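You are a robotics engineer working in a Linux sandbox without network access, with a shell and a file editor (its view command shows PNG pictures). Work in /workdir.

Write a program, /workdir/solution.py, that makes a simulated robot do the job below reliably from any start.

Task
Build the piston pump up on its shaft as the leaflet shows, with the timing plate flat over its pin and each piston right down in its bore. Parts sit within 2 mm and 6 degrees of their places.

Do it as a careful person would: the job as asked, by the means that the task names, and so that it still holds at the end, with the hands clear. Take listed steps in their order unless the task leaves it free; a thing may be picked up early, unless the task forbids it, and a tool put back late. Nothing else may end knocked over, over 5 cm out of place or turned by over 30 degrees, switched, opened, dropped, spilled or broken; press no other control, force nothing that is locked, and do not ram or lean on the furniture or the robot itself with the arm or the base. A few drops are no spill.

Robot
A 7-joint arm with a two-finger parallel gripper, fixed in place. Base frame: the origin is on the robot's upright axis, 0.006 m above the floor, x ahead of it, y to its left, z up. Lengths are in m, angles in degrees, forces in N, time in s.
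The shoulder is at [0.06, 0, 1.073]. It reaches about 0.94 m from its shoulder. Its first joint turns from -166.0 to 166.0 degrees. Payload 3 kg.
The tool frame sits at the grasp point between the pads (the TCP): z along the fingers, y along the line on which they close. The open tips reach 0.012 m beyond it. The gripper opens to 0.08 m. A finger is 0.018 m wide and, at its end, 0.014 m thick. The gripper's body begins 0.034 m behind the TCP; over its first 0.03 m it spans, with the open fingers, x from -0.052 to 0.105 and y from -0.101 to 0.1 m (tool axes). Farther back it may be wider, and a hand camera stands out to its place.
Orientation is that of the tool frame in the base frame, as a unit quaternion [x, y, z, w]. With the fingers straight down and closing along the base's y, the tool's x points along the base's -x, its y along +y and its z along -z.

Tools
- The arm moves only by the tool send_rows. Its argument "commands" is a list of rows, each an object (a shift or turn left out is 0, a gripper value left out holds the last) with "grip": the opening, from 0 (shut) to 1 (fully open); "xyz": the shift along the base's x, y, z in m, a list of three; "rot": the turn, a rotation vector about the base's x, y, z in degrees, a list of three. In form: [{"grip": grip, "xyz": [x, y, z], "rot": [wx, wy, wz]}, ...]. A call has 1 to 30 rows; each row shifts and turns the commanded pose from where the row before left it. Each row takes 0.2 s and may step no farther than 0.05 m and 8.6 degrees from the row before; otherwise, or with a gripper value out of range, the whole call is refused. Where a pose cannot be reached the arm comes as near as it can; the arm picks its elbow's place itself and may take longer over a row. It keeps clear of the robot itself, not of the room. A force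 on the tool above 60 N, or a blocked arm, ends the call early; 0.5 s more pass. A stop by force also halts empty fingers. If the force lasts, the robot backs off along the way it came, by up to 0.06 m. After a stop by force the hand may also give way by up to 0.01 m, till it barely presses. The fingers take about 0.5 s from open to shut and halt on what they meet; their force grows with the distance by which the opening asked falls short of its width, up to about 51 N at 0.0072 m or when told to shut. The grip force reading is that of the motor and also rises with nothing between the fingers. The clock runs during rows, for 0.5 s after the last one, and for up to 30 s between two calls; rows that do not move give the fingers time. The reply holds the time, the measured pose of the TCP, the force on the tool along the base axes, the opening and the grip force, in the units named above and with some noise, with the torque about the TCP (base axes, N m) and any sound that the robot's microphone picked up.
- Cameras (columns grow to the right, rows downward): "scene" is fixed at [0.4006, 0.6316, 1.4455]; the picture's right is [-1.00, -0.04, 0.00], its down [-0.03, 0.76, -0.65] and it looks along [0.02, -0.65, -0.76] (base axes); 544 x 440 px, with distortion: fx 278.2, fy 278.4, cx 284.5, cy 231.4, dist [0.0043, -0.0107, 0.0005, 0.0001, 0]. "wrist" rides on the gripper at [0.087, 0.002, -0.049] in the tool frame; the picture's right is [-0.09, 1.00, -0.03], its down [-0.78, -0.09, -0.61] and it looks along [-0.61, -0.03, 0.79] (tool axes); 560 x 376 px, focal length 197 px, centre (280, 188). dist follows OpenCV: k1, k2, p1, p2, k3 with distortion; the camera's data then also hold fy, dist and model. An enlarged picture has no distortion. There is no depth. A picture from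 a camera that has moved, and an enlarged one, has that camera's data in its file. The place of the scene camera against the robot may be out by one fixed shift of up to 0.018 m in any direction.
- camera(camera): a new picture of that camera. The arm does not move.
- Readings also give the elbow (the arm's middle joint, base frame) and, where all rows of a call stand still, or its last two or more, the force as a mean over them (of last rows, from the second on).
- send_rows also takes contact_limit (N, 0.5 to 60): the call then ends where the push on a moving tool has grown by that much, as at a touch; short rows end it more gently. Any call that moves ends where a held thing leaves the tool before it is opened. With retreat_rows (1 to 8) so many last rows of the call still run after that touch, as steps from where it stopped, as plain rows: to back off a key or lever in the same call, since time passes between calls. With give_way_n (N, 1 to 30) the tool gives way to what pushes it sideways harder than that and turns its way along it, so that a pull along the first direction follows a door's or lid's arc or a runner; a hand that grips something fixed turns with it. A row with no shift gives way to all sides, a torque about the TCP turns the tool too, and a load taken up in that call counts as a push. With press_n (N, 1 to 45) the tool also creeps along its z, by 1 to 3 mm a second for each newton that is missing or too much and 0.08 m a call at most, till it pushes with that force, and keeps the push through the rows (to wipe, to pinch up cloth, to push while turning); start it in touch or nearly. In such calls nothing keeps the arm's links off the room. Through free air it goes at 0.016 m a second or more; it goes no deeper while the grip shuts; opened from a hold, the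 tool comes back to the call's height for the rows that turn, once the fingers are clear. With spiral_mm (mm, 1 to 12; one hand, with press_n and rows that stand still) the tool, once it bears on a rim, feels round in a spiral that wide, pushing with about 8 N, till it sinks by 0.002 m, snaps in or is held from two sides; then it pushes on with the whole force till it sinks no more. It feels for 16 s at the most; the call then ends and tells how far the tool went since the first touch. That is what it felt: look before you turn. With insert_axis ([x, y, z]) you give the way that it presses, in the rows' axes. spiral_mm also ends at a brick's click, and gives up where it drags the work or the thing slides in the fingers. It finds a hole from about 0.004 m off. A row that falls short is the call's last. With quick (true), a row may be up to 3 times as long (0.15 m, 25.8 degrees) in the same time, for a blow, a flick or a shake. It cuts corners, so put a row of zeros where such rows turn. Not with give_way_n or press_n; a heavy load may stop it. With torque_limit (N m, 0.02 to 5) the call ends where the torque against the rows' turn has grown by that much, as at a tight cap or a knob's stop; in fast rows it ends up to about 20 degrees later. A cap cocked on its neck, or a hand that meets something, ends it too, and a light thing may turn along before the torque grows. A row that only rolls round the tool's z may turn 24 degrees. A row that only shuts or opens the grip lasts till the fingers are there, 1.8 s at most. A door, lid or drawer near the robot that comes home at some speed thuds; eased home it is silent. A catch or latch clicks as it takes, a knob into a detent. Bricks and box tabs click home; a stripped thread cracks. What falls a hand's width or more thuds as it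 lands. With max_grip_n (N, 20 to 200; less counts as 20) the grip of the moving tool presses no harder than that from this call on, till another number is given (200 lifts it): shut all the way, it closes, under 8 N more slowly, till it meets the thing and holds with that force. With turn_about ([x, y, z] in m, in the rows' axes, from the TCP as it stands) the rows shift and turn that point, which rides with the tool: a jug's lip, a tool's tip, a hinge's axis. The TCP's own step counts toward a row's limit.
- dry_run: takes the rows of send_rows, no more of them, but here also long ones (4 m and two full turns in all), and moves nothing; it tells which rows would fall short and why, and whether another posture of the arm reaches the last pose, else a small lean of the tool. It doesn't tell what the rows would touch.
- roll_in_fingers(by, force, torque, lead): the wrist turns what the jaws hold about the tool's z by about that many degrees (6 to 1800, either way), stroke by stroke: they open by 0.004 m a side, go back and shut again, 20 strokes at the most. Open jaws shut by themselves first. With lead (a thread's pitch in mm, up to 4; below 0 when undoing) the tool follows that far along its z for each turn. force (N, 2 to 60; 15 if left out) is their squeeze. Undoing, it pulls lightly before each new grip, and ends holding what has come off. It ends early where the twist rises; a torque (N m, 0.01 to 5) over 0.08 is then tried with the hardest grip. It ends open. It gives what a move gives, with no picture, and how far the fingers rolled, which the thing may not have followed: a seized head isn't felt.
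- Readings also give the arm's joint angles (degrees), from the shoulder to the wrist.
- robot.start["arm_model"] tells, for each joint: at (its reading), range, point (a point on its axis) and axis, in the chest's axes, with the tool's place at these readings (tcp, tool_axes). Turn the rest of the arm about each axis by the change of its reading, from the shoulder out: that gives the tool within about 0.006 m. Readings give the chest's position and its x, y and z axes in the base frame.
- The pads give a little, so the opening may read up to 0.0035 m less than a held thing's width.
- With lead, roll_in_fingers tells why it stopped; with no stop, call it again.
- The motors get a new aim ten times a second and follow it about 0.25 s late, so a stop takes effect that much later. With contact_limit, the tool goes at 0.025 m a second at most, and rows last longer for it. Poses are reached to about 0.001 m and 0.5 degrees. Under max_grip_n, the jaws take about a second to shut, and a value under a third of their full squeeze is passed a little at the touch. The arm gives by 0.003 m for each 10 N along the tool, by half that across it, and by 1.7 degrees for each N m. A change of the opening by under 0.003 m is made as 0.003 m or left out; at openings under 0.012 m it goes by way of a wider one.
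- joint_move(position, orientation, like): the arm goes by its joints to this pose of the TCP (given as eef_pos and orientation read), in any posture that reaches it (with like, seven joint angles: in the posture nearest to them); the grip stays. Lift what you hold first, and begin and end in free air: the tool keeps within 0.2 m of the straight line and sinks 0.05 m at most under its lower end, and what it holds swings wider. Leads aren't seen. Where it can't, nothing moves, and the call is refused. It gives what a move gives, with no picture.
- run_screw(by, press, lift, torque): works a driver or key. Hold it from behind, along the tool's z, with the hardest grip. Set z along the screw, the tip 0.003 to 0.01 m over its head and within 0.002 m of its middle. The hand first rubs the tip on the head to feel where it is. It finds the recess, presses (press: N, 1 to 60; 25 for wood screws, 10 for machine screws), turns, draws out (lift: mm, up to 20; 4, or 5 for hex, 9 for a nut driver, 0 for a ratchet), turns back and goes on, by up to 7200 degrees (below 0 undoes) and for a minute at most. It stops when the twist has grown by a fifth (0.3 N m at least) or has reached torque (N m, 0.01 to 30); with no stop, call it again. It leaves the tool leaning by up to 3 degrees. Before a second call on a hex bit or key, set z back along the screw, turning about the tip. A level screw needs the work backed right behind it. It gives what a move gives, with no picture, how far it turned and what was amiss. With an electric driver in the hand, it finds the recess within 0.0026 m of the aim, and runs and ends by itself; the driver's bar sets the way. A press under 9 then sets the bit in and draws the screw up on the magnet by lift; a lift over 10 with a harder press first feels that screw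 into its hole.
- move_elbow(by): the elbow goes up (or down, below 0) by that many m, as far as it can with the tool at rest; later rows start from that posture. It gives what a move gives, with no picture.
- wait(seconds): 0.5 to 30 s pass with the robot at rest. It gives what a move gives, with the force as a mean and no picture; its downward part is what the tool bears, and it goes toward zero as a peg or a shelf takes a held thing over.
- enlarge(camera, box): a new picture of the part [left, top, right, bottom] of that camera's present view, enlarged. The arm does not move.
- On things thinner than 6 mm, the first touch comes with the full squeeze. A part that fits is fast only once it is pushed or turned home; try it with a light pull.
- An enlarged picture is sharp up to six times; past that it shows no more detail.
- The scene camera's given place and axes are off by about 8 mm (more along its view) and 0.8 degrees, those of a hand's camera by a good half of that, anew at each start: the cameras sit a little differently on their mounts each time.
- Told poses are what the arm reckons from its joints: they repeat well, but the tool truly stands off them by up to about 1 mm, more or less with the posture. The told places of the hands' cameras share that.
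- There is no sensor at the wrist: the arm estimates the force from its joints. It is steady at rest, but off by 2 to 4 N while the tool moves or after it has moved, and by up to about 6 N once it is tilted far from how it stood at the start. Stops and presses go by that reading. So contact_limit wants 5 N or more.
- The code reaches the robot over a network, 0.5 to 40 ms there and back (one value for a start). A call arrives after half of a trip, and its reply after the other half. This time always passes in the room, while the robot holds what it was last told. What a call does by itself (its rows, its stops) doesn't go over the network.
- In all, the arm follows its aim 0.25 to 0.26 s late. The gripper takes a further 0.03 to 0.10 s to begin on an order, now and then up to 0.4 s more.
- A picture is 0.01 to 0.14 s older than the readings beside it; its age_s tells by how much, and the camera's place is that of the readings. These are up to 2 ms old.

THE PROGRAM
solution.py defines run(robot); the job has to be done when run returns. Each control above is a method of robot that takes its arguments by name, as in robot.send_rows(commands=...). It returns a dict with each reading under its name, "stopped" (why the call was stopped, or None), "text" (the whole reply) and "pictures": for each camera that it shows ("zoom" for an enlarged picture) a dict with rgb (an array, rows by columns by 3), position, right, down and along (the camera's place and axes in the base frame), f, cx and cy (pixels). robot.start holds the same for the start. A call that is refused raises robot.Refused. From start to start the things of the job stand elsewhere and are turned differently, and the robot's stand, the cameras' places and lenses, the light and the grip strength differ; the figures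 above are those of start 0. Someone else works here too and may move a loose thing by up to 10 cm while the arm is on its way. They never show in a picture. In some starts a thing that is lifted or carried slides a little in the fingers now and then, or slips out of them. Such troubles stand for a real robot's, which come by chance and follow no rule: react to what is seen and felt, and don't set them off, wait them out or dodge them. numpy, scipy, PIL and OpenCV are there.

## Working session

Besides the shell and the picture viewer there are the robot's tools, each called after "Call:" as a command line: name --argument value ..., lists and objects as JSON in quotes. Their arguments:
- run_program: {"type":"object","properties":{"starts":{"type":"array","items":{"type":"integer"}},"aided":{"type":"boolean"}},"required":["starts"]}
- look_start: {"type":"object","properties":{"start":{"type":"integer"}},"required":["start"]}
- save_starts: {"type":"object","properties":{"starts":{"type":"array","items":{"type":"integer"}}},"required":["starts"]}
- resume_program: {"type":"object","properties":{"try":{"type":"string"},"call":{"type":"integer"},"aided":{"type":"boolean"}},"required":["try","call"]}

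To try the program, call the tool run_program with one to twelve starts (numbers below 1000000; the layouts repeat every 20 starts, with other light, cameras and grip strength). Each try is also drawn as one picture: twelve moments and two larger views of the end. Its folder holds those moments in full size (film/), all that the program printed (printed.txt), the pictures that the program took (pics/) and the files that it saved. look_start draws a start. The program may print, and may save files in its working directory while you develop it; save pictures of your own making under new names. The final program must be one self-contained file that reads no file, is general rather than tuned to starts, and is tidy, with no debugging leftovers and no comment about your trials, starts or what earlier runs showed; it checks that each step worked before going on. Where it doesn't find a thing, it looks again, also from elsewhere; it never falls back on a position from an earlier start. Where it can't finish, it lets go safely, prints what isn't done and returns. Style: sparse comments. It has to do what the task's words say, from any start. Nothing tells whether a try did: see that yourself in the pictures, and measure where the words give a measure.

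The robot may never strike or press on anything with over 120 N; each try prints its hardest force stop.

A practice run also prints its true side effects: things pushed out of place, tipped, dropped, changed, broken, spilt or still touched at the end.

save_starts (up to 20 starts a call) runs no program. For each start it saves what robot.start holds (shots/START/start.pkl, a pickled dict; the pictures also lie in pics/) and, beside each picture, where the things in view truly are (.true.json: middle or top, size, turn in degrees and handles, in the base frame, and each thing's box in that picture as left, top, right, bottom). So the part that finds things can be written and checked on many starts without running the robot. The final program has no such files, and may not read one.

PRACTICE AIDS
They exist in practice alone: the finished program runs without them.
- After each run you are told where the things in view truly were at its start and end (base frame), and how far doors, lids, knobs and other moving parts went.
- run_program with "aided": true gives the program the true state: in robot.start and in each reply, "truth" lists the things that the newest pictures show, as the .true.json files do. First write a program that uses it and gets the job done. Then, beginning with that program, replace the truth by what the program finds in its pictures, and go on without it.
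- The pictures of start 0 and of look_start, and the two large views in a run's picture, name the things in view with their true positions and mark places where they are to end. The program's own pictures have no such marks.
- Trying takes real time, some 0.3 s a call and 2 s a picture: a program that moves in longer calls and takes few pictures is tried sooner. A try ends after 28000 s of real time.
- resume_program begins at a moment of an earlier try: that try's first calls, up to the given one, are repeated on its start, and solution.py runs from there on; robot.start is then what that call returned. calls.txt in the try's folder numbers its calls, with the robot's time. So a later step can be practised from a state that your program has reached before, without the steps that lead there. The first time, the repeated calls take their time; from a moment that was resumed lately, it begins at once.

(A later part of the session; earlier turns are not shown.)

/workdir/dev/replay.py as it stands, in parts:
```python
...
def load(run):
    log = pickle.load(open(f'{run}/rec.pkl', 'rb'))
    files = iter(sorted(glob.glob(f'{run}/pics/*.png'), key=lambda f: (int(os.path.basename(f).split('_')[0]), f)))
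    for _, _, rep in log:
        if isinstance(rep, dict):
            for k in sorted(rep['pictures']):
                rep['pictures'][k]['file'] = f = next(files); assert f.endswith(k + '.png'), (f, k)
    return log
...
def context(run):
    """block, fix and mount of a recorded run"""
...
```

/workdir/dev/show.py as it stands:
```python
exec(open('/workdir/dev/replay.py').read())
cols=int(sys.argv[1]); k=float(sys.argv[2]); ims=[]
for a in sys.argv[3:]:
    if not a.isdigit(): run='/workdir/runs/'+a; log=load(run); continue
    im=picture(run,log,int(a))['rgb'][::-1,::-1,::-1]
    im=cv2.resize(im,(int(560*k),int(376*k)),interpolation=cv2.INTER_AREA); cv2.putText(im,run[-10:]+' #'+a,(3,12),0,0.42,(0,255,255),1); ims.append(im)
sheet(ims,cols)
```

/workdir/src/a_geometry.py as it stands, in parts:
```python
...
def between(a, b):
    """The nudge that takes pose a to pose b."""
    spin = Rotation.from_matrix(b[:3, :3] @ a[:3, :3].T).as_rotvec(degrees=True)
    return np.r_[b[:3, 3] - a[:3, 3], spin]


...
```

Call:
run_program --starts '[1,3,4]' --aided true

```text
start 1: the program ran to its end; ended at 628 s after 446 calls; force stops 0; side effects: none; picture: runs/013_start1/film.png
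truly, at the start (base frame, m): timing plate middle [0.544, 0.38, 0.764], turned -16.0 degrees; piston barrel middle [0.555, 0.119, 0.773], turned -39.0 degrees; retainer guide middle [0.474, 0.336, 0.761], turned -55.0 degrees; retainer plate middle [0.489, 0.46, 0.763], turned -45.0 degrees; thrust plate middle [0.77, -0.056, 0.765], turned -56.0 degrees; slipper piston middle [0.705, 0.15, 0.78], turned -56.0 degrees; slipper piston middle [0.663, 0.085, 0.78], turned -31.0 degrees; slipper piston middle [0.755, 0.077, 0.78], turned -56.0 degrees; slipper piston middle [0.782, -0.002, 0.78], turned 35.0 degrees; slipper piston middle [0.615, 0.075, 0.78], turned 56.0 degrees; slipper piston middle [0.684, 0.038, 0.78], turned 81.0 degrees; slipper piston middle [0.638, -0.056, 0.78], turned -158.0 degrees
truly, at the end (base frame, m): timing plate middle [0.653, 0.268, 0.797], turned -55.0 degrees; piston barrel middle [0.653, 0.267, 0.82], turned -56.0 degrees; retainer plate middle [0.653, 0.267, 0.849], turned -56.0 degrees; thrust plate middle [0.653, 0.268, 0.865], turned -22.0 degrees; slipper piston middle [0.66, 0.25, 0.834], turned 98.0 degrees; slipper piston middle [0.635, 0.265, 0.834], turned 68.0 degrees; slipper piston middle [0.644, 0.252, 0.834], turned -132.0 degrees; port block middle [0.653, 0.268, 0.813], turned -56.0 degrees; piston pump board middle [0.582, 0.22, 0.76], turned -56.0 degrees; leaflet middle [0.795, 0.474, 0.879], turned -47.0 degrees
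stopped in row 4: the held thing left the tool; the commanded pose is now the measured one
stopped in row 5: the held thing left the tool; the commanded pose is now the measured one
stopped in row 1: the held thing left the tool; the commanded pose is now the measured one

start 3: the program ran to its end; ended at 597 s after 423 calls; force stops 0; side effects: none; picture: runs/013_start3/film.png
truly, at the start (base frame, m): timing plate middle [0.432, 0.375, 0.761], turned 3.0 degrees; piston barrel middle [0.487, 0.169, 0.77], turned 29.0 degrees; retainer guide middle [0.422, 0.122, 0.757], turned 65.0 degrees; retainer plate middle [0.353, 0.435, 0.76], turned -26.0 degrees; thrust plate middle [0.795, 0.034, 0.762], turned -2.0 degrees; slipper piston middle [0.665, 0.204, 0.777], turned -37.0 degrees; slipper piston middle [0.701, 0.176, 0.777], turned -37.0 degrees; slipper piston middle [0.737, 0.149, 0.777], turned -37.0 degrees; slipper piston middle [0.696, 0.096, 0.777], turned 53.0 degrees; slipper piston middle [0.629, 0.094, 0.777], turned -93.0 degrees; slipper piston middle [0.657, 0.039, 0.777], turned 108.0 degrees; slipper piston middle [0.689, 0.006, 0.777], turned 144.0 degrees
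truly, at the end (base frame, m): timing plate middle [0.575, 0.301, 0.795], turned -37.0 degrees; piston barrel middle [0.576, 0.302, 0.818], turned 14.0 degrees; retainer plate middle [0.576, 0.301, 0.847], turned -37.0 degrees; thrust plate middle [0.576, 0.302, 0.864], turned 25.0 degrees; slipper piston middle [0.559, 0.293, 0.833], turned -114.0 degrees; slipper piston middle [0.588, 0.287, 0.833], turned -10.0 degrees; slipper piston middle [0.572, 0.283, 0.833], turned 172.0 degrees; port block middle [0.576, 0.301, 0.811], turned -37.0 degrees; piston pump board middle [0.522, 0.232, 0.756], turned -37.0 degrees; leaflet middle [0.645, 0.519, 0.875], turned -39.0 degrees
the timing plate would not go in
the hand met something on its way down to the piston

start 4: the program ran to its end; ended at 3257 s after 2675 calls; force stops 0; side effects: none; picture: runs/013_start4/film.png
truly, at the start (base frame, m): timing plate middle [0.365, 0.57, 0.766], turned 5.0 degrees; piston barrel middle [0.308, 0.385, 0.775], turned 62.0 degrees; retainer guide middle [0.241, 0.595, 0.762], turned 56.0 degrees; retainer plate middle [0.286, 0.625, 0.765], turned -24.0 degrees; thrust plate middle [0.742, 0.249, 0.767], turned -86.0 degrees; slipper piston middle [0.597, 0.415, 0.782], turned -35.0 degrees; slipper piston middle [0.633, 0.389, 0.782], turned -35.0 degrees; slipper piston middle [0.669, 0.364, 0.782], turned -35.0 degrees; slipper piston middle [0.737, 0.35, 0.782], turned 42.0 degrees; slipper piston middle [0.52, 0.265, 0.782], turned 1.0 degrees; slipper piston middle [0.593, 0.263, 0.782], turned -152.0 degrees; slipper piston middle [0.648, 0.198, 0.782], turned 71.0 degrees; piston pump board middle [0.458, 0.435, 0.761], turned -35.0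 degrees; port block middle [0.506, 0.505, 0.815], turned -35.0 degrees
truly, at the end (base frame, m): timing plate middle [0.515, 0.517, 0.799], turned -34.0 degrees; piston barrel middle [0.516, 0.518, 0.821], turned 17.0 degrees; retainer plate middle [0.516, 0.518, 0.85], turned -35.0 degrees; thrust plate middle [0.516, 0.518, 0.866], turned -57.0 degrees; slipper piston middle [0.528, 0.504, 0.836], turned -7.0 degrees; slipper piston middle [0.5, 0.509, 0.836], turned -140.0 degrees; slipper piston middle [0.513, 0.5, 0.836], turned 0.0 degrees; port block middle [0.516, 0.518, 0.815], turned -35.0 degrees; piston pump board middle [0.462, 0.44, 0.761], turned -35.0 degrees; leaflet middle [0.635, 0.702, 0.881], turned -43.0 degrees
the timing plate would not go in
stopped in row 6: the held thing left the tool; the commanded pose is now the measured one
the piston does not go right down
the piston does not go right down
the piston does not go right down
the piston does not go right down
the piston would not go in
the piston would not go in
the piston would not go in
the piston does not go right down
the piston would not go in
the piston would not go in
the piston would not go in
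the piston does not go right down
the piston does not go right down
the piston does not go right down
the piston does not go right down
the piston does not go right down
the piston does not go right down
the piston does not go right down
the piston does not go right down
the piston does not go right down
the piston would not go in
the piston does not go right down
the piston does not go right down
the piston does not go right down
the piston does not go right down
the piston does not go right down
the piston does not go right down
the piston does not go right down
the piston does not go right down
the piston does not go right down
the piston does not go right down
the piston does not go right down
the piston would not go in
the piston does not go right down
the piston would not go in
the piston would not go in
the piston would not go in
stopped in row 5: the held thing left the tool; the commanded pose is now the measured one
the piston would not go in
the piston would not go in
stopped in row 11: the held thing left the tool; the commanded pose is now the measured one
the piston does not go right down
the piston does not go right down
the piston does not go right down
```

```bash
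cd /workdir; grep -B3 -A3 TROUBLE runs/013_start1/trace.txt | cut -c1-190; echo ======; head -52 runs/013_start3/trace.txt | cut -c1-190; grep -B3 -A4 "met some" runs/013_start3/trace.txt
```

```text
#238 APPROACH pist(684,37,806 l0 0.67) [684.  37. 807.  51.  -0.  -0.] True
#240   feel6 ok [ 0.07  0.15 -0.32] [1.9, 0.9, 1.5]
#244   feel22 ok [-0.03 -0.05 -0.21] [0.0, 1.8, -0.1]
#246 TROUBLE stopped in row 4: the held thing left the tool; the commanded pose is now the measured one [685.  37. 954.  52.  -0.   0.]
#253 scan pist(686,37,803 l0 0.64) pist(758,77,804 l0 0.51) pist(732,171,765 l41 0.55) pist(705,150,806 l0 0.53)
#258 APPROACH pist(683,37,806 l0 0.67) [684.  37. 807.  51.  -0.   0.] True
#260   feel6 ok [-0.3  -0.35  0.33] [1.4, 2.0, 1.7]
#264 TROUBLE stopped in row 5: the held thing left the tool; the commanded pose is now the measured one [684.  37. 827.  51.   0.  -0.]
#274 APPROACH pist(705,150,806 l0 0.67) [706. 150. 807.  64.   0.   0.] True
#276   feel6 ok [ 0.24  0.27 -0.18] [0.6, 0.9, 0.7]
#280   feel22 ok [-0.06  0.07 -0.49] [0.3, 1.5, -1.7]
--
#346 APPROACH pist(782,-2,806 l0 0.78) [782.  -2. 807.  39.   0.   0.] True
#348   feel6 ok [-0.7   0.25 -0.2 ] [1.0, 0.1, 0.0]
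#352   feel22 ok [-0.4   0.35 -0.32] [0.8, 1.7, -1.9]
#354 TROUBLE stopped in row 1: the held thing left the tool; the commanded pose is now the measured one [782.  -2. 845.  39.   0.  -0.]
#364 APPROACH pist(782,-1,806 l0 0.76) [782.  -2. 807.  39.   0.  -0.] True
#366   feel6 ok [-0.37  0.13  0.77] [1.3, 1.2, -0.1]
#370   feel22 ok [-0.07  0.13  0.88] [0.4, 2.1, -0.1]
======
block [575.18 301.31 791.93] -37.26 0.9926 [ 1.05 -5.28  2.91  0.12 -0.14  0.11]
#39 survey timi 0.76 reta 0.69 barr 0.79 guid 0.72 pist 0.69 pist 0.58 pist 0.57 pist 0.52 pist 0.60 pist 0.59 pist 0.57 thru 0.72
#46 APPROACH timi(432,375,763 l0 0.71) [434. 376. 770.  16.  45.   0.] True
#48   feel6 ok [-0.36 -0.25 -0.82] [1.5, 1.6, 1.4]
#52   feel22 ok [-0.66 -0.65 -1.24] [0.3, 2.1, -2.1]
#52 TROUBLE the timing plate would not go in [433. 375. 792.  16.  45.   0.]
#54 PUT DOWN
#57   in hand timi [ 0.29 -0.05 -0.46  0.12  0.28  0.19] sup 0.70 w 55.6
#59   feel6 TOUCH [ 0.57 -0.82 14.86] [-0.1, -0.7, 0.7]
#64 scan timi(423,256,755 l0 0.80)
#69 APPROACH timi(423,255,755 l0 0.77) [425. 258. 766.  61.  45.   0.] True
#71   feel6 ok [ 0.09 -0.53  1.07] [0.7, 1.5, 0.5]
#75   feel22 ok [-0.51 -0.73  1.24] [1.1, 1.1, -2.9]
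#78   follow [-0.37  0.14  0.  ] sup 0.88
#79   in hand timi [ 0.04  0.15 -0.15 -0.01 -0.28 -0.15] sup 0.74 w 55.4
#82   feel13 ok [-0.27 -0.34 -0.27] [1.9, 1.0, 1.2]
#83   in hand timi [ 0.02  0.01 -0.04 -0.15  0.18 -0.02] sup 0.73 w 55.4
#87   inspect timi [-0.53 -0.29 -0.67  0.34  0.14 -0.15] sup 0.84
#87 FITTED 1
#92 APPROACH barr(487,170,789 l0 0.79) [487. 170. 791.  68.  -0.   0.] True
#94   feel6 ok [-0.27  0.44  0.07] [-0.5, -0.1, 0.5]
#98   feel22 ok [-0.17  0.54  0.2 ] [-0.7, -0.2, -5.4]
#101   follow [ 0.35 -0.03 -0.  ] sup 0.84
#102   in hand barr [0.11 0.45 0.14 0.09 0.04 0.07] sup 0.74 w 55.1
#105   feel13 ok [-0.04  0.59  0.32] [-0.3, 0.1, -3.9]
#106   in hand barr [ 0.02  0.01  0.    0.   -0.04 -0.02] sup 0.72 w 55.1
#110   inspect barr [-0.25  0.31 -0.26  0.13 -0.07 -0.15] sup 0.81
#110 FITTED 2
#115 APPROACH guid(422,122,763 l0 0.77) [423. 123. 763.  64.   0.   0.] True
#117   feel6 ok [-0.37 -0.43 -0.64] [0.3, 0.0, 0.5]
#121   feel22 ok [-0.17 -0.23 -0.6 ] [0.5, 0.6, -0.8]
#124   follow [-0.29  0.12  0.  ] sup 0.73
#125   in hand guid [-0.31  0.27 -0.13 -0.01 -0.06  3.73] sup 0.73 w 20.5
#127   feel13 ok [ 0.38 -0.17  0.11] [0.5, -0.1, 0.0]
#128   in hand guid [ 0.18  0.02 -0.08  0.03  0.07  4.76] sup 0.61 w 20.5
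#132   inspect guid [ 0.41 -0.16 -0.18  0.17 -0.16 -0.24] sup 0.69
#132 FITTED 3
#137 APPROACH reta(352,435,761 l0 0.72) [353. 436. 765. 102.   0.  -0.] True
#139   feel6 ok [-0.19 -0.18 -0.26] [0.8, 0.0, -0.1]
#143   feel22 ok [ 0.01 -0.18  0.22] [0.8, 0.1, -1.6]
#146   follow [0.45 0.23 0.  ] sup 0.82
#147   in hand reta [-0.25  0.13 -0.27 -0.09  0.01  0.05] sup 0.66 w 55.1
#149   feel13 ok [ 0.24 -0.15  0.36] [0.5, 0.7, -0.5]
#150   in hand reta [ 0.01 -0.   -0.   -0.02 -0.   -0.02] sup 0.67 w 55.1
#154   inspect reta [-0.02 -0.28  0.01 -0.07 -0.01  0.12] sup 0.72
#154 FITTED 4
#159 APPROACH pist(628,94,804 l0 0.66) [629.  95. 805.  51.  -0.   0.] True
#161   feel6 ok [0.27 0.17 0.55] [0.2, 0.1, 0.2]
#165   feel22 ok [0.17 0.27 0.63] [-0.9, 0.0, -1.1]
#168   follow [-0.03 -0.51 -0.02] sup 0.83
#169   in hand pist [-0.52 -0.03  0.12 -0.54 -0.02 -0.11] sup 0.70 w 13.8
#172   feel13 ok [0.33 0.08 1.11] [1.0, 0.0, 4.3]
#283 FITTED 8
#288 APPROACH pist(696,96,804 l0 0.68) [696.  96. 805.  51.   0.  -0.] True
#290   feel6 ok [-0.42 -0.35  1.15] [0.2, -0.5, 1.6]
#291 TROUBLE the hand met something on its way down to the piston [696.  96. 807.  51.   0.  -0.]
#298 APPROACH pist(701,176,804 l0 0.68) [701. 177. 805. 102.   0.   0.] True
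#300   feel6 ok [ 0.14 -0.29  0.8 ] [0.9, 0.8, 1.5]
#304   feel22 ok [-0.36 -0.69  1.35] [0.5, -0.2, -1.0]
#307   follow [-0.14  0.03  0.18] sup 0.85
```

```bash
cd /workdir && sed -n 1,14p runs/013_start4/trace.txt | cut -c1-170; grep -B3 -A3 "left the tool" runs/013_start4/trace.txt | cut -c1-170; echo; grep -A48 "FITTED 4" runs/013_start4/trace.txt | cut -c1-170 | head -60
```

```text
block [506.9  504.62 795.66] -34.89 0.9614 [-0.99  3.76 -6.35  0.03  0.26 -0.15]
#39 survey timi 0.69 reta 0.66 guid 0.70 barr 0.82 pist 0.53 pist 0.52 pist 0.51 pist 0.64 thru 0.70 pist 0.68 pist 0.61 pist 0.51
#44 APPROACH timi(365,570,768 l0 0.73) [364. 570. 775. 185.  45.  -0.] True
#46   feel6 ok [ 0.99 -0.01 -0.97] [1.0, -1.2, -2.3]
#50   feel22 ok [ 1.09 -0.11 -1.08] [1.8, 0.5, -3.8]
#50 TROUBLE the timing plate would not go in [365. 570. 797. 185.  45.   0.]
#52 PUT DOWN
#55   in hand timi [ 0.3   0.12 -0.27  0.16  0.71  0.17] sup 0.65 w 53.8
#57   feel6 TOUCH [ 0.68  0.98 14.1 ] [0.1, -2.4, 0.0]
#62 scan timi(489,352,760 l0 0.80)
#67 APPROACH timi(489,352,760 l0 0.74) [489. 355. 770. 116.  45.   0.] True
#69   feel6 ok [1.39 1.29 0.68] [-0.2, -0.6, 2.5]
#73   feel22 ok [ 0.59  0.79 -0.23] [1.5, -0.8, -2.7]
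#76   follow [-0.05 -0.08  0.01] sup 0.52
#85 FITTED 1
#90 APPROACH barr(309,385,793 l0 0.74) [309. 386. 795. 101.  -0.   0.] True
#92   feel6 ok [ 1.15 -0.07 -0.02] [-1.2, -1.0, 0.1]
#96 TROUBLE stopped in row 6: the held thing left the tool; the commanded pose is now the measured one [310. 386. 822. 101.  -0.   0.]
#106 APPROACH barr(309,385,793 l0 0.71) [310. 386. 795. 126.  -0.   0.] True
#108   feel6 ok [-0.37 -0.58 -0.56] [-0.8, 0.3, -0.2]
#112   feel22 ok [ 0.13 -0.08 -0.52] [0.8, -0.5, -5.8]
--
#2316 APPROACH pist(339,460,807 l0 0.75) [340. 461. 809. 104.  -0.  -0.] True
#2318   feel6 ok [-0.15  0.4  -0.61] [-2.8, -0.6, 2.1]
#2322   feel22 ok [-0.65  0.   -1.09] [-2.5, 0.3, 1.8]
#2324 TROUBLE stopped in row 5: the held thing left the tool; the commanded pose is now the measured one [351. 466. 958. 108.  -0.   0.]
#2334 APPROACH pist(339,462,808 l0 0.76) [339. 463. 809. 103.  -0.   0.] True
#2336   feel6 ok [0.29 0.47 0.08] [-3.0, 0.4, 2.4]
#2340   feel22 ok [ 0.09 -0.33 -0.24] [-1.9, 0.1, 1.3]
--
#2464 APPROACH pist(335,464,807 l0 0.75) [336. 465. 809. 104.  -0.  -0.] True
#2466   feel6 ok [ 0.39 -0.2   0.37] [-4.4, 0.4, 2.1]
#2470   feel22 ok [ 0.39 -0.   -0.22] [-2.6, 0.2, 1.9]
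#2472 TROUBLE stopped in row 11: the held thing left the tool; the commanded pose is now the measured one [395. 486. 959.  59.   0.   0.]
#2482 APPROACH pist(382,480,807 l0 0.77) [382. 480. 808. 103.  -0.  -0.] True
#2484   feel6 ok [-0.    0.28 -0.17] [-1.4, -1.2, 3.1]
#2488   feel22 ok [-0.2   0.18 -0.71] [-2.8, 1.5, 1.8]

#168 FITTED 4
#173 APPROACH pist(521,264,808 l0 0.68) [521. 265. 809.  79.   0.   0.] True
#175   feel6 ok [-0.32 -0.71 -1.46] [0.1, -0.9, -0.6]
#179   feel22 ok [-0.52 -0.31 -1.48] [-1.4, -0.7, -0.7]
#182   follow [ 0.3   0.16 -0.03] sup 0.84
#183   in hand pist [0.12 0.25 0.38 0.5  0.13 2.  ] sup 0.64 w 13.7
#185   feel13 TOUCH [ 0.37  0.04 25.42] [-1.1, 0.3, 1.2]
#186   in hand pist [-0.29  0.02  1.5  -0.33 -0.44  0.37] sup 0.57 w 13.5
#192   feel6 TOUCH [-0.27  0.5  28.1 ] [-1.0, -1.4, 0.8]
#204   push 23.4 [-3.3, -3.7, 37.6]
#208   feel6 TOUCH [-0.27 -0.2  23.2 ] [-1.3, -1.2, 1.0]
#221   push 22.3 [-5.4, -8.3, 47.4]
#222 TROUBLE the piston does not go right down [504. 488. 916.  81.   0.  -0.]
#226   follow [-0.22  0.13  0.02] sup 0.80
#227   inspect reta [ 0.13  0.3  -0.12  0.   -0.05  1.91] sup 0.56
#228   inspect pist [-10.94 -31.23  20.88  -2.09   2.39  -0.4 ] sup 0.69
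#231   feel6 TOUCH [-0.06  0.67 22.2 ] [-0.7, -1.5, 0.4]
#245   push 21.3 [-6.9, -7.9, 48.2]
#249   feel6 TOUCH [-0.56 -0.03 21.5 ] [-1.4, -0.1, 1.2]
#263   push 20.9 [-6.9, -7.5, 49.0]
#264 TROUBLE the piston does not go right down [503. 487. 916.  81.  -0.  -0.]
#268   follow [ 0.49  0.03 -0.02] sup 0.80
#269   inspect reta [-0.04  0.13 -0.19  0.06 -0.01 54.16] sup 0.54
#270   inspect pist [-10.67 -31.38  19.6   -1.99   2.75  -0.29] sup 0.71
#273   feel6 TOUCH [ 0.06  0.14 21.  ] [-1.4, -1.5, 1.0]
#286   push 20.4 [-6.6, -8.4, 47.6]
#290   feel6 TOUCH [ 0.16 -0.06 20.4 ] [-0.1, 0.3, 1.0]
#304   push 19.6 [-5.5, -6.8, 49.0]
#305 TROUBLE the piston does not go right down [504. 487. 915.  81.   0.  -0.]
#309   follow [0.42 0.68 0.04] sup 0.82
#310   inspect reta [-0.    0.11 -0.01  0.09 -0.05  2.96] sup 0.57
#311   inspect pist [-11.52 -31.89  19.03  -1.65   2.37  -0.09] sup 0.70
#314   feel6 TOUCH [ 0.03  0.06 19.7 ] [-0.8, -0.7, 0.0]
#327   push 19.1 [-8.1, -8.4, 45.8]
#331   feel6 TOUCH [ 0.13 -0.14 19.1 ] [-1.2, -0.2, 1.9]
#344   push 18.4 [-6.6, -7.0, 47.5]
#345 TROUBLE the piston does not go right down [505. 488. 916.  81.  -0.  -0.]
#349   follow [0.33 0.35 0.04] sup 0.81
#350   inspect reta [-0.07 -0.01 -0.16  0.09 -0.02  3.26] sup 0.56
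#351   inspect pist [-11.66 -32.14  17.75  -1.28   1.63   0.01] sup 0.69
#354   feel6 TOUCH [-0.41  0.42 18.1 ] [-1.3, -1.2, 1.1]
#367   push 17.8 [-7.5, -6.7, 46.4]
#371   feel6 TOUCH [-0.11  0.12 17.5 ] [-0.4, 0.4, 0.1]
#391   push 0.7 [-5.0, -2.7, 36.5]
#393   inspect pist [ 1.05 -0.16  0.24  0.03 -0.45  0.13] sup 0.74
#393 FITTED 5
#398 APPROACH pist(594,263,807 l0 0.70) [595. 263. 809.  74.  -0.   0.] True
#400   feel6 ok [0.07 0.69 0.18] [-0.9, -0.7, 1.8]
#404   feel22 ok [-0.13  0.59 -0.04] [0.1, -2.4, -0.8]
```

```bash
cd /workdir && python3 - <<'E'
import pickle, numpy as np
log=pickle.load(open('runs/013_start4/rec.pkl','rb'))
def show(a,b):
    for i in range(a,b):
        n,kw,r=log[i]
        if n=='send_rows': print(i,np.round(1000*np.sum([c.get('xyz',[0,0,0]) for c in kw['commands']],0),1),np.round(1000*np.array(r['eef_pos']),1),r['wrist_force'],r['moment'])
show(192,205); print(); show(378,393)
E
grep -n -e FITTED -e push -e feel13 runs/013_start4/trace.txt | awk '{printf "%s %s %s %s|", $2,$3,($2=="push"?$6:($2=="feel13"?$7:"")),""} END {print ""}' | cut -c1-4500
```

```text
192 [  0.1   0.1 -42. ] [504.1 487.4 901.8] [-1.0, -1.4, 0.8] [0.08, -0.26, -0.11]
193 [0. 0. 0.] [504.2 487.3 901.8] [-0.6, -1.2, 0.0] [0.08, -0.27, -0.11]
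194 [ 0.  0. -3.] [503.8 487.  901.7] [-2.4, -1.2, 6.2] [-0.03, -0.28, -0.09]
195 [ 0.  0. -3.] [504.3 487.5 901.7] [-1.7, -0.6, 10.2] [-0.08, -0.21, -0.09]
196 [ 0.  0. -3.] [504.6 488.3 901.6] [-2.0, -1.0, 15.4] [-0.11, -0.17, -0.11]
197 [ 0.  0. -3.] [504.5 488.2 899. ] [-3.0, -1.2, 14.0] [-0.11, -0.27, -0.05]
198 [ 0.  0. -3.] [505.1 488.3 899.2] [-2.4, -2.2, 18.7] [0.0, -0.17, -0.07]
199 [ 0.  0. -3.] [505.2 488.5 899.1] [-3.5, -3.5, 24.1] [-0.04, -0.15, -0.07]
200 [ 0.  0. -3.] [506.1 489.4 898.9] [-1.8, -3.0, 28.9] [-0.17, 0.02, -0.12]
201 [ 0.  0. -3.] [505.9 489.6 897.8] [-3.2, -3.1, 31.0] [-0.02, -0.15, -0.03]
202 [ 0.   0.  -1.5] [506.2 490.1 897.3] [-2.0, -1.6, 32.8] [-0.12, -0.02, -0.09]
203 [ 0.   0.  -1.5] [506.4 490.  897.2] [-3.5, -2.1, 35.5] [-0.14, 0.02, -0.1]
204 [ 0.   0.  -1.5] [506.5 490.1 897.1] [-3.3, -3.7, 37.6] [-0.17, 0.03, -0.1]

378 [-0.2 -0.2 -3. ] [505.7 488.6 890.9] [-7.1, -7.4, 32.0] [-0.29, 0.13, -0.06]
379 [-0.3 -0.4 -1.5] [505.7 488.6 890.9] [-5.8, -5.9, 33.2] [-0.27, 0.11, -0.06]
380 [-0.2 -0.2 -1.5] [505.7 488.6 890.9] [-6.6, -7.0, 36.8] [-0.29, 0.13, -0.09]
381 [-0.3 -0.4 -1.5] [505.7 488.6 890.8] [-7.3, -7.6, 38.6] [-0.31, 0.15, -0.08]
382 [-0.3 -0.4 -1.5] [505.7 488.5 890.7] [-6.2, -6.5, 41.6] [-0.3, 0.13, -0.09]
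383 [-0.2 -0.3 -1.5] [505.7 488.6 890.6] [-6.6, -7.1, 43.4] [-0.31, 0.15, -0.1]
384 [-0.3 -0.4 -1.5] [505.4 488.1 889.2] [-5.3, -6.4, 43.2] [-0.12, 0.05, -0.07]
385 [-0.1 -0.3 -1.5] [505.  487.9 883.9] [-5.3, -6.4, 38.3] [0.03, 0.04, -0.05]
386 [-0.1 -0.3 -1.5] [505.  487.9 883.8] [-6.6, -6.0, 41.1] [0.04, 0.08, -0.04]
387 [-0.3 -0.3 -1.5] [504.7 487.3 879.9] [-4.8, -3.8, 34.5] [-0.01, 0.11, -0.02]
388 [-0.1 -0.  -1.5] [504.4 487.5 878.6] [-5.5, -5.7, 36.6] [-0.05, 0.01, -0.04]
389 [-0.2 -0.2 -1.5] [504.3 487.3 877.3] [-5.9, -6.1, 35.8] [-0.02, 0.11, -0.01]
390 [-0.2 -0.3 -1.5] [504.3 487.  875.2] [-3.7, -3.3, 35.9] [-0.12, 0.03, -0.09]
391 [ 0.   0.  -1.5] [504.2 487.  874.4] [-5.0, -2.7, 36.5] [-0.2, -0.14, -0.04]
392 [ 3.1  4.2 62. ] [505.3 488.6 916.2] [0.1, -0.3, -0.6] [0.05, -0.1, -0.04]
feel13 ok -0.14] |FITTED 1  |feel13 ok -0.3 |FITTED 2  |feel13 ok [-0.6, |FITTED 3  |feel13 ok [-1.8, |FITTED 4  |feel13 TOUCH 25.42] |push 23.4 37.6] |push 22.3 47.4] |push 21.3 48.2] |push 20.9 49.0] |push 20.4 47.6] |push 19.6 49.0] |push 19.1 45.8] |push 18.4 47.5] |push 17.8 46.4] |push 0.7 36.5] |FITTED 5  |feel13 TOUCH 38.05] |feel13 TOUCH 37.66] |feel13 TOUCH 37.87] |feel13 TOUCH 37.97] |feel13 TOUCH 38.05] |feel13 TOUCH 37.95] |feel13 TOUCH 38.67] |feel13 TOUCH 38.55] |feel13 TOUCH [-0.6, |feel13 TOUCH 38.65] |feel13 TOUCH 38.47] |feel13 TOUCH 37.83] |feel13 TOUCH 37.9 |feel13 TOUCH 37.75] |feel13 TOUCH 37.9 |feel13 TOUCH 37.88] |feel13 TOUCH 38.22] |feel13 TOUCH [-0.7, |feel13 TOUCH 24.6 |push 19.5 48.1] |push 17.1 45.9] |push 0.5 37.8] |FITTED 6  |feel13 TOUCH 35.49] |feel13 TOUCH 36.84] |feel13 TOUCH 36.64] |feel13 TOUCH 35.88] |feel13 TOUCH 36.29] |feel13 TOUCH 36.1 |feel13 TOUCH [-1.5, |feel13 TOUCH ] |feel13 TOUCH [-1.4, |feel13 TOUCH 36.23] |feel13 TOUCH 36.13] |feel13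 TOUCH 36.83] |feel13 TOUCH 36.68] |feel13 TOUCH 36.71] |feel13 TOUCH 36.9 |feel13 TOUCH 36.72] |feel13 TOUCH 36.71] |feel13 TOUCH 36.73] |feel13 TOUCH [-0.3, |push 25.0 34.5] |push 24.3 36.5] |push 23.8 48.6] |push 23.4 49.2] |feel13 TOUCH 25.52] |push 23.2 51.1] |push 22.3 48.9] |push 21.5 51.3] |push 21.3 48.7] |push 20.6 49.4] |push 20.4 50.3] |push 20.2 48.1] |push 19.8 47.9] |push 19.3 47.0] |push 18.9 51.4] |push 18.2 50.3] |push 17.8 53.3] |push 17.3 48.5] |push 16.7 51.2] |push 0.6 41.5] |FITTED 7  |feel13 TOUCH 25.58] |feel13 TOUCH 25.4 |feel13 TOUCH 25.49] |feel13 TOUCH 25.79] |feel13 TOUCH 25.69] |feel13 TOUCH 25.57] |feel13 TOUCH 15.49] |push 20.2 50.1] |push 19.0 49.1] |push 18.2 48.8] |push 14.8 49.3] |push 1.5 50.5] |FITTED 8  |feel13 TOUCH 17.3 |push 24.8 37.2] |push 24.6 34.0] |push 24.0 50.0] |push 23.4 50.5] |feel13 TOUCH [-1.1, |push 24.2 37.5] |push 23.8 36.0] |push 22.7 49.9] |push 22.3 49.3] |push 22.0 49.2] |push 21.4 48.4] |push 21.4 50.7] |push 21.0 49.7] |push 20.4 49.7] |push 19.2 49.5] |push 19.0 47.9] |push 18.5 49.0] |push 18.2 48.7] |push 17.8 50.1] |push 16.4 49.0] |push 1.7 49.1] |FITTED 9  |feel13 TOUCH 26.12] |feel13 TOUCH 25.73] |feel13 TOUCH 25.35] |feel13 TOUCH 25.56] |feel13 TOUCH 24.79] |feel13 TOUCH 25.8 |feel13 TOUCH 15.33] |push 21.1 49.1] |push 19.7 50.8] |push 17.8 51.6] |push 0.9 38.2] |FITTED 10  |feel13 TOUCH 27.34] |feel13 TOUCH 28.2 |feel13 TOUCH 27.73] |feel13 TOUCH 28.28] |feel13 TOUCH 27.54] |feel13 TOUCH 28.28] |feel13 TOUCH 26.29] |feel13 TOUCH 26.49] |feel13 TOUCH 25.6 |feel13 TOUCH 26.6 |feel13 TOUCH 25.6 |feel13 TOUCH 26.41] |feel13 TOUCH [-2.3, |feel13 TOUCH [-3.4, |feel13 TOUCH ] |feel13 TOUCH ] |feel13 TOUCH [-2.8, |feel13 TOUCH [-2.6, |feel13 TOUCH 28.67] |feel13 TOUCH 28.68] |feel13 TOUCH 27.56] |feel13 TOUCH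 27.67] |feel13 TOUCH 27.68] |feel13 TOUCH 27.47] |feel13 TOUCH [-2.9, |feel13 TOUCH [-2.0, |feel13 TOUCH [-3.4, |feel13 TOUCH 26.74] |feel13 TOUCH [-2.7, |feel13 TOUCH 26.43] |feel13 TOUCH [-3.2, |push 22.2 50.9] |push 21.2 47.9] |push 20.8 49.6] |push 19.7 49.9] |push 19.2 49.6] |push 18.4 50.3] |push 1.8 51.2] |FITTED 11  |feel13 ok [-2.2, |FITTED 12  |
```

```bash
cd /workdir && grep -A22 "FITTED 5" runs/013_start4/trace.txt | tail -19 | cut -c1-170; python3 - <<'E'
exec(open('/workdir/dev/replay.py').read())
log,block,shot,hand=context('013_start4')
for a,b in ((193,204),(193,221),(372,383),(372,391)): print(between(hand(a).pose,hand(b).pose), log[b][2]['wrist_force'], np.array(log[b][2]['joint angles'])-log[a][2]['joint angles'])
E
python3 dev/show.py 2 1.2 013_start4 407 411 351 393
```

```text
#407   follow [0.34 0.53 0.03] sup 0.75
#408   in hand pist [-0.06  0.06  0.37 -0.1  -0.04 -0.1 ] sup 0.71 w 13.3
#410   feel13 TOUCH [ 0.14  0.36 38.05] [-0.2, 0.2, 2.9]
#411   in hand pist [-0.19  0.    0.11  0.04 -0.17  0.02] sup 0.71 w 13.3
#413   follow [ 0.1  -0.11  0.01] sup 0.73
#414   in hand pist [ 0.2  -0.   -0.11  0.01  0.21 -1.18] sup 0.69 w 13.3
#416   feel13 TOUCH [ 0.44  0.47 37.66] [-1.4, -0.1, 0.4]
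#417   in hand pist [-0.25  0.01  0.13 -0.01 -0.2  -0.02] sup 0.72 w 13.3
#419   follow [-0.23  0.13 -0.02] sup 0.71
#420   in hand pist [ 0.14  0.   -0.1   0.01  0.34 -0.05] sup 0.70 w 13.3
#422   feel13 TOUCH [ 0.12  0.34 37.87] [-1.3, -1.6, 1.7]
#423   in hand pist [-0.15  0.01  0.09  0.   -0.31  0.15] sup 0.70 w 13.3
#425   follow [ 0.   -0.22 -0.  ] sup 0.72
#426   in hand pist [ 0.19 -0.02 -0.11 -0.03  0.32 -0.02] sup 0.69 w 13.3
#428   feel13 TOUCH [ 0.14  0.52 37.97] [-1.7, -1.5, 1.5]
#429   in hand pist [-0.29  0.04  0.16  0.05 -0.3  -0.04] sup 0.71 w 13.3
#431   follow [0.16 0.13 0.02] sup 0.71
#432   in hand pist [ 0.21 -0.03 -0.12 -0.02  0.4  -0.01] sup 0.70 w 13.3
#434   feel13 TOUCH [ 0.15  0.36 38.05] [-0.8, -0.4, 2.4]
[ 2.3   2.8  -4.7   0.52 -0.61  0.  ] [-3.3, -3.7, 37.6] [ 0.   0.8 -0.1 -0.3 -0.4 -1.3  0.3]
[ 2.6   0.5  -5.8   0.67 -0.79 -0.09] [-5.4, -8.3, 47.4] [-0.5  0.7  0.3  0.2 -0.7 -1.8  0.4]
[ 0.1  0.4 -0.6  0.6 -0.7 -0. ] [-6.6, -7.1, 43.4] [ 0.   0.1 -0.1  0.4 -0.2 -1.2  0.2]
[ -1.4   -1.2  -16.8    0.6   -0.7    0.25] [-5.0, -2.7, 36.5] [ 0.2  1.2 -0.4  1.2 -0.9 -3.2  0.5]
```

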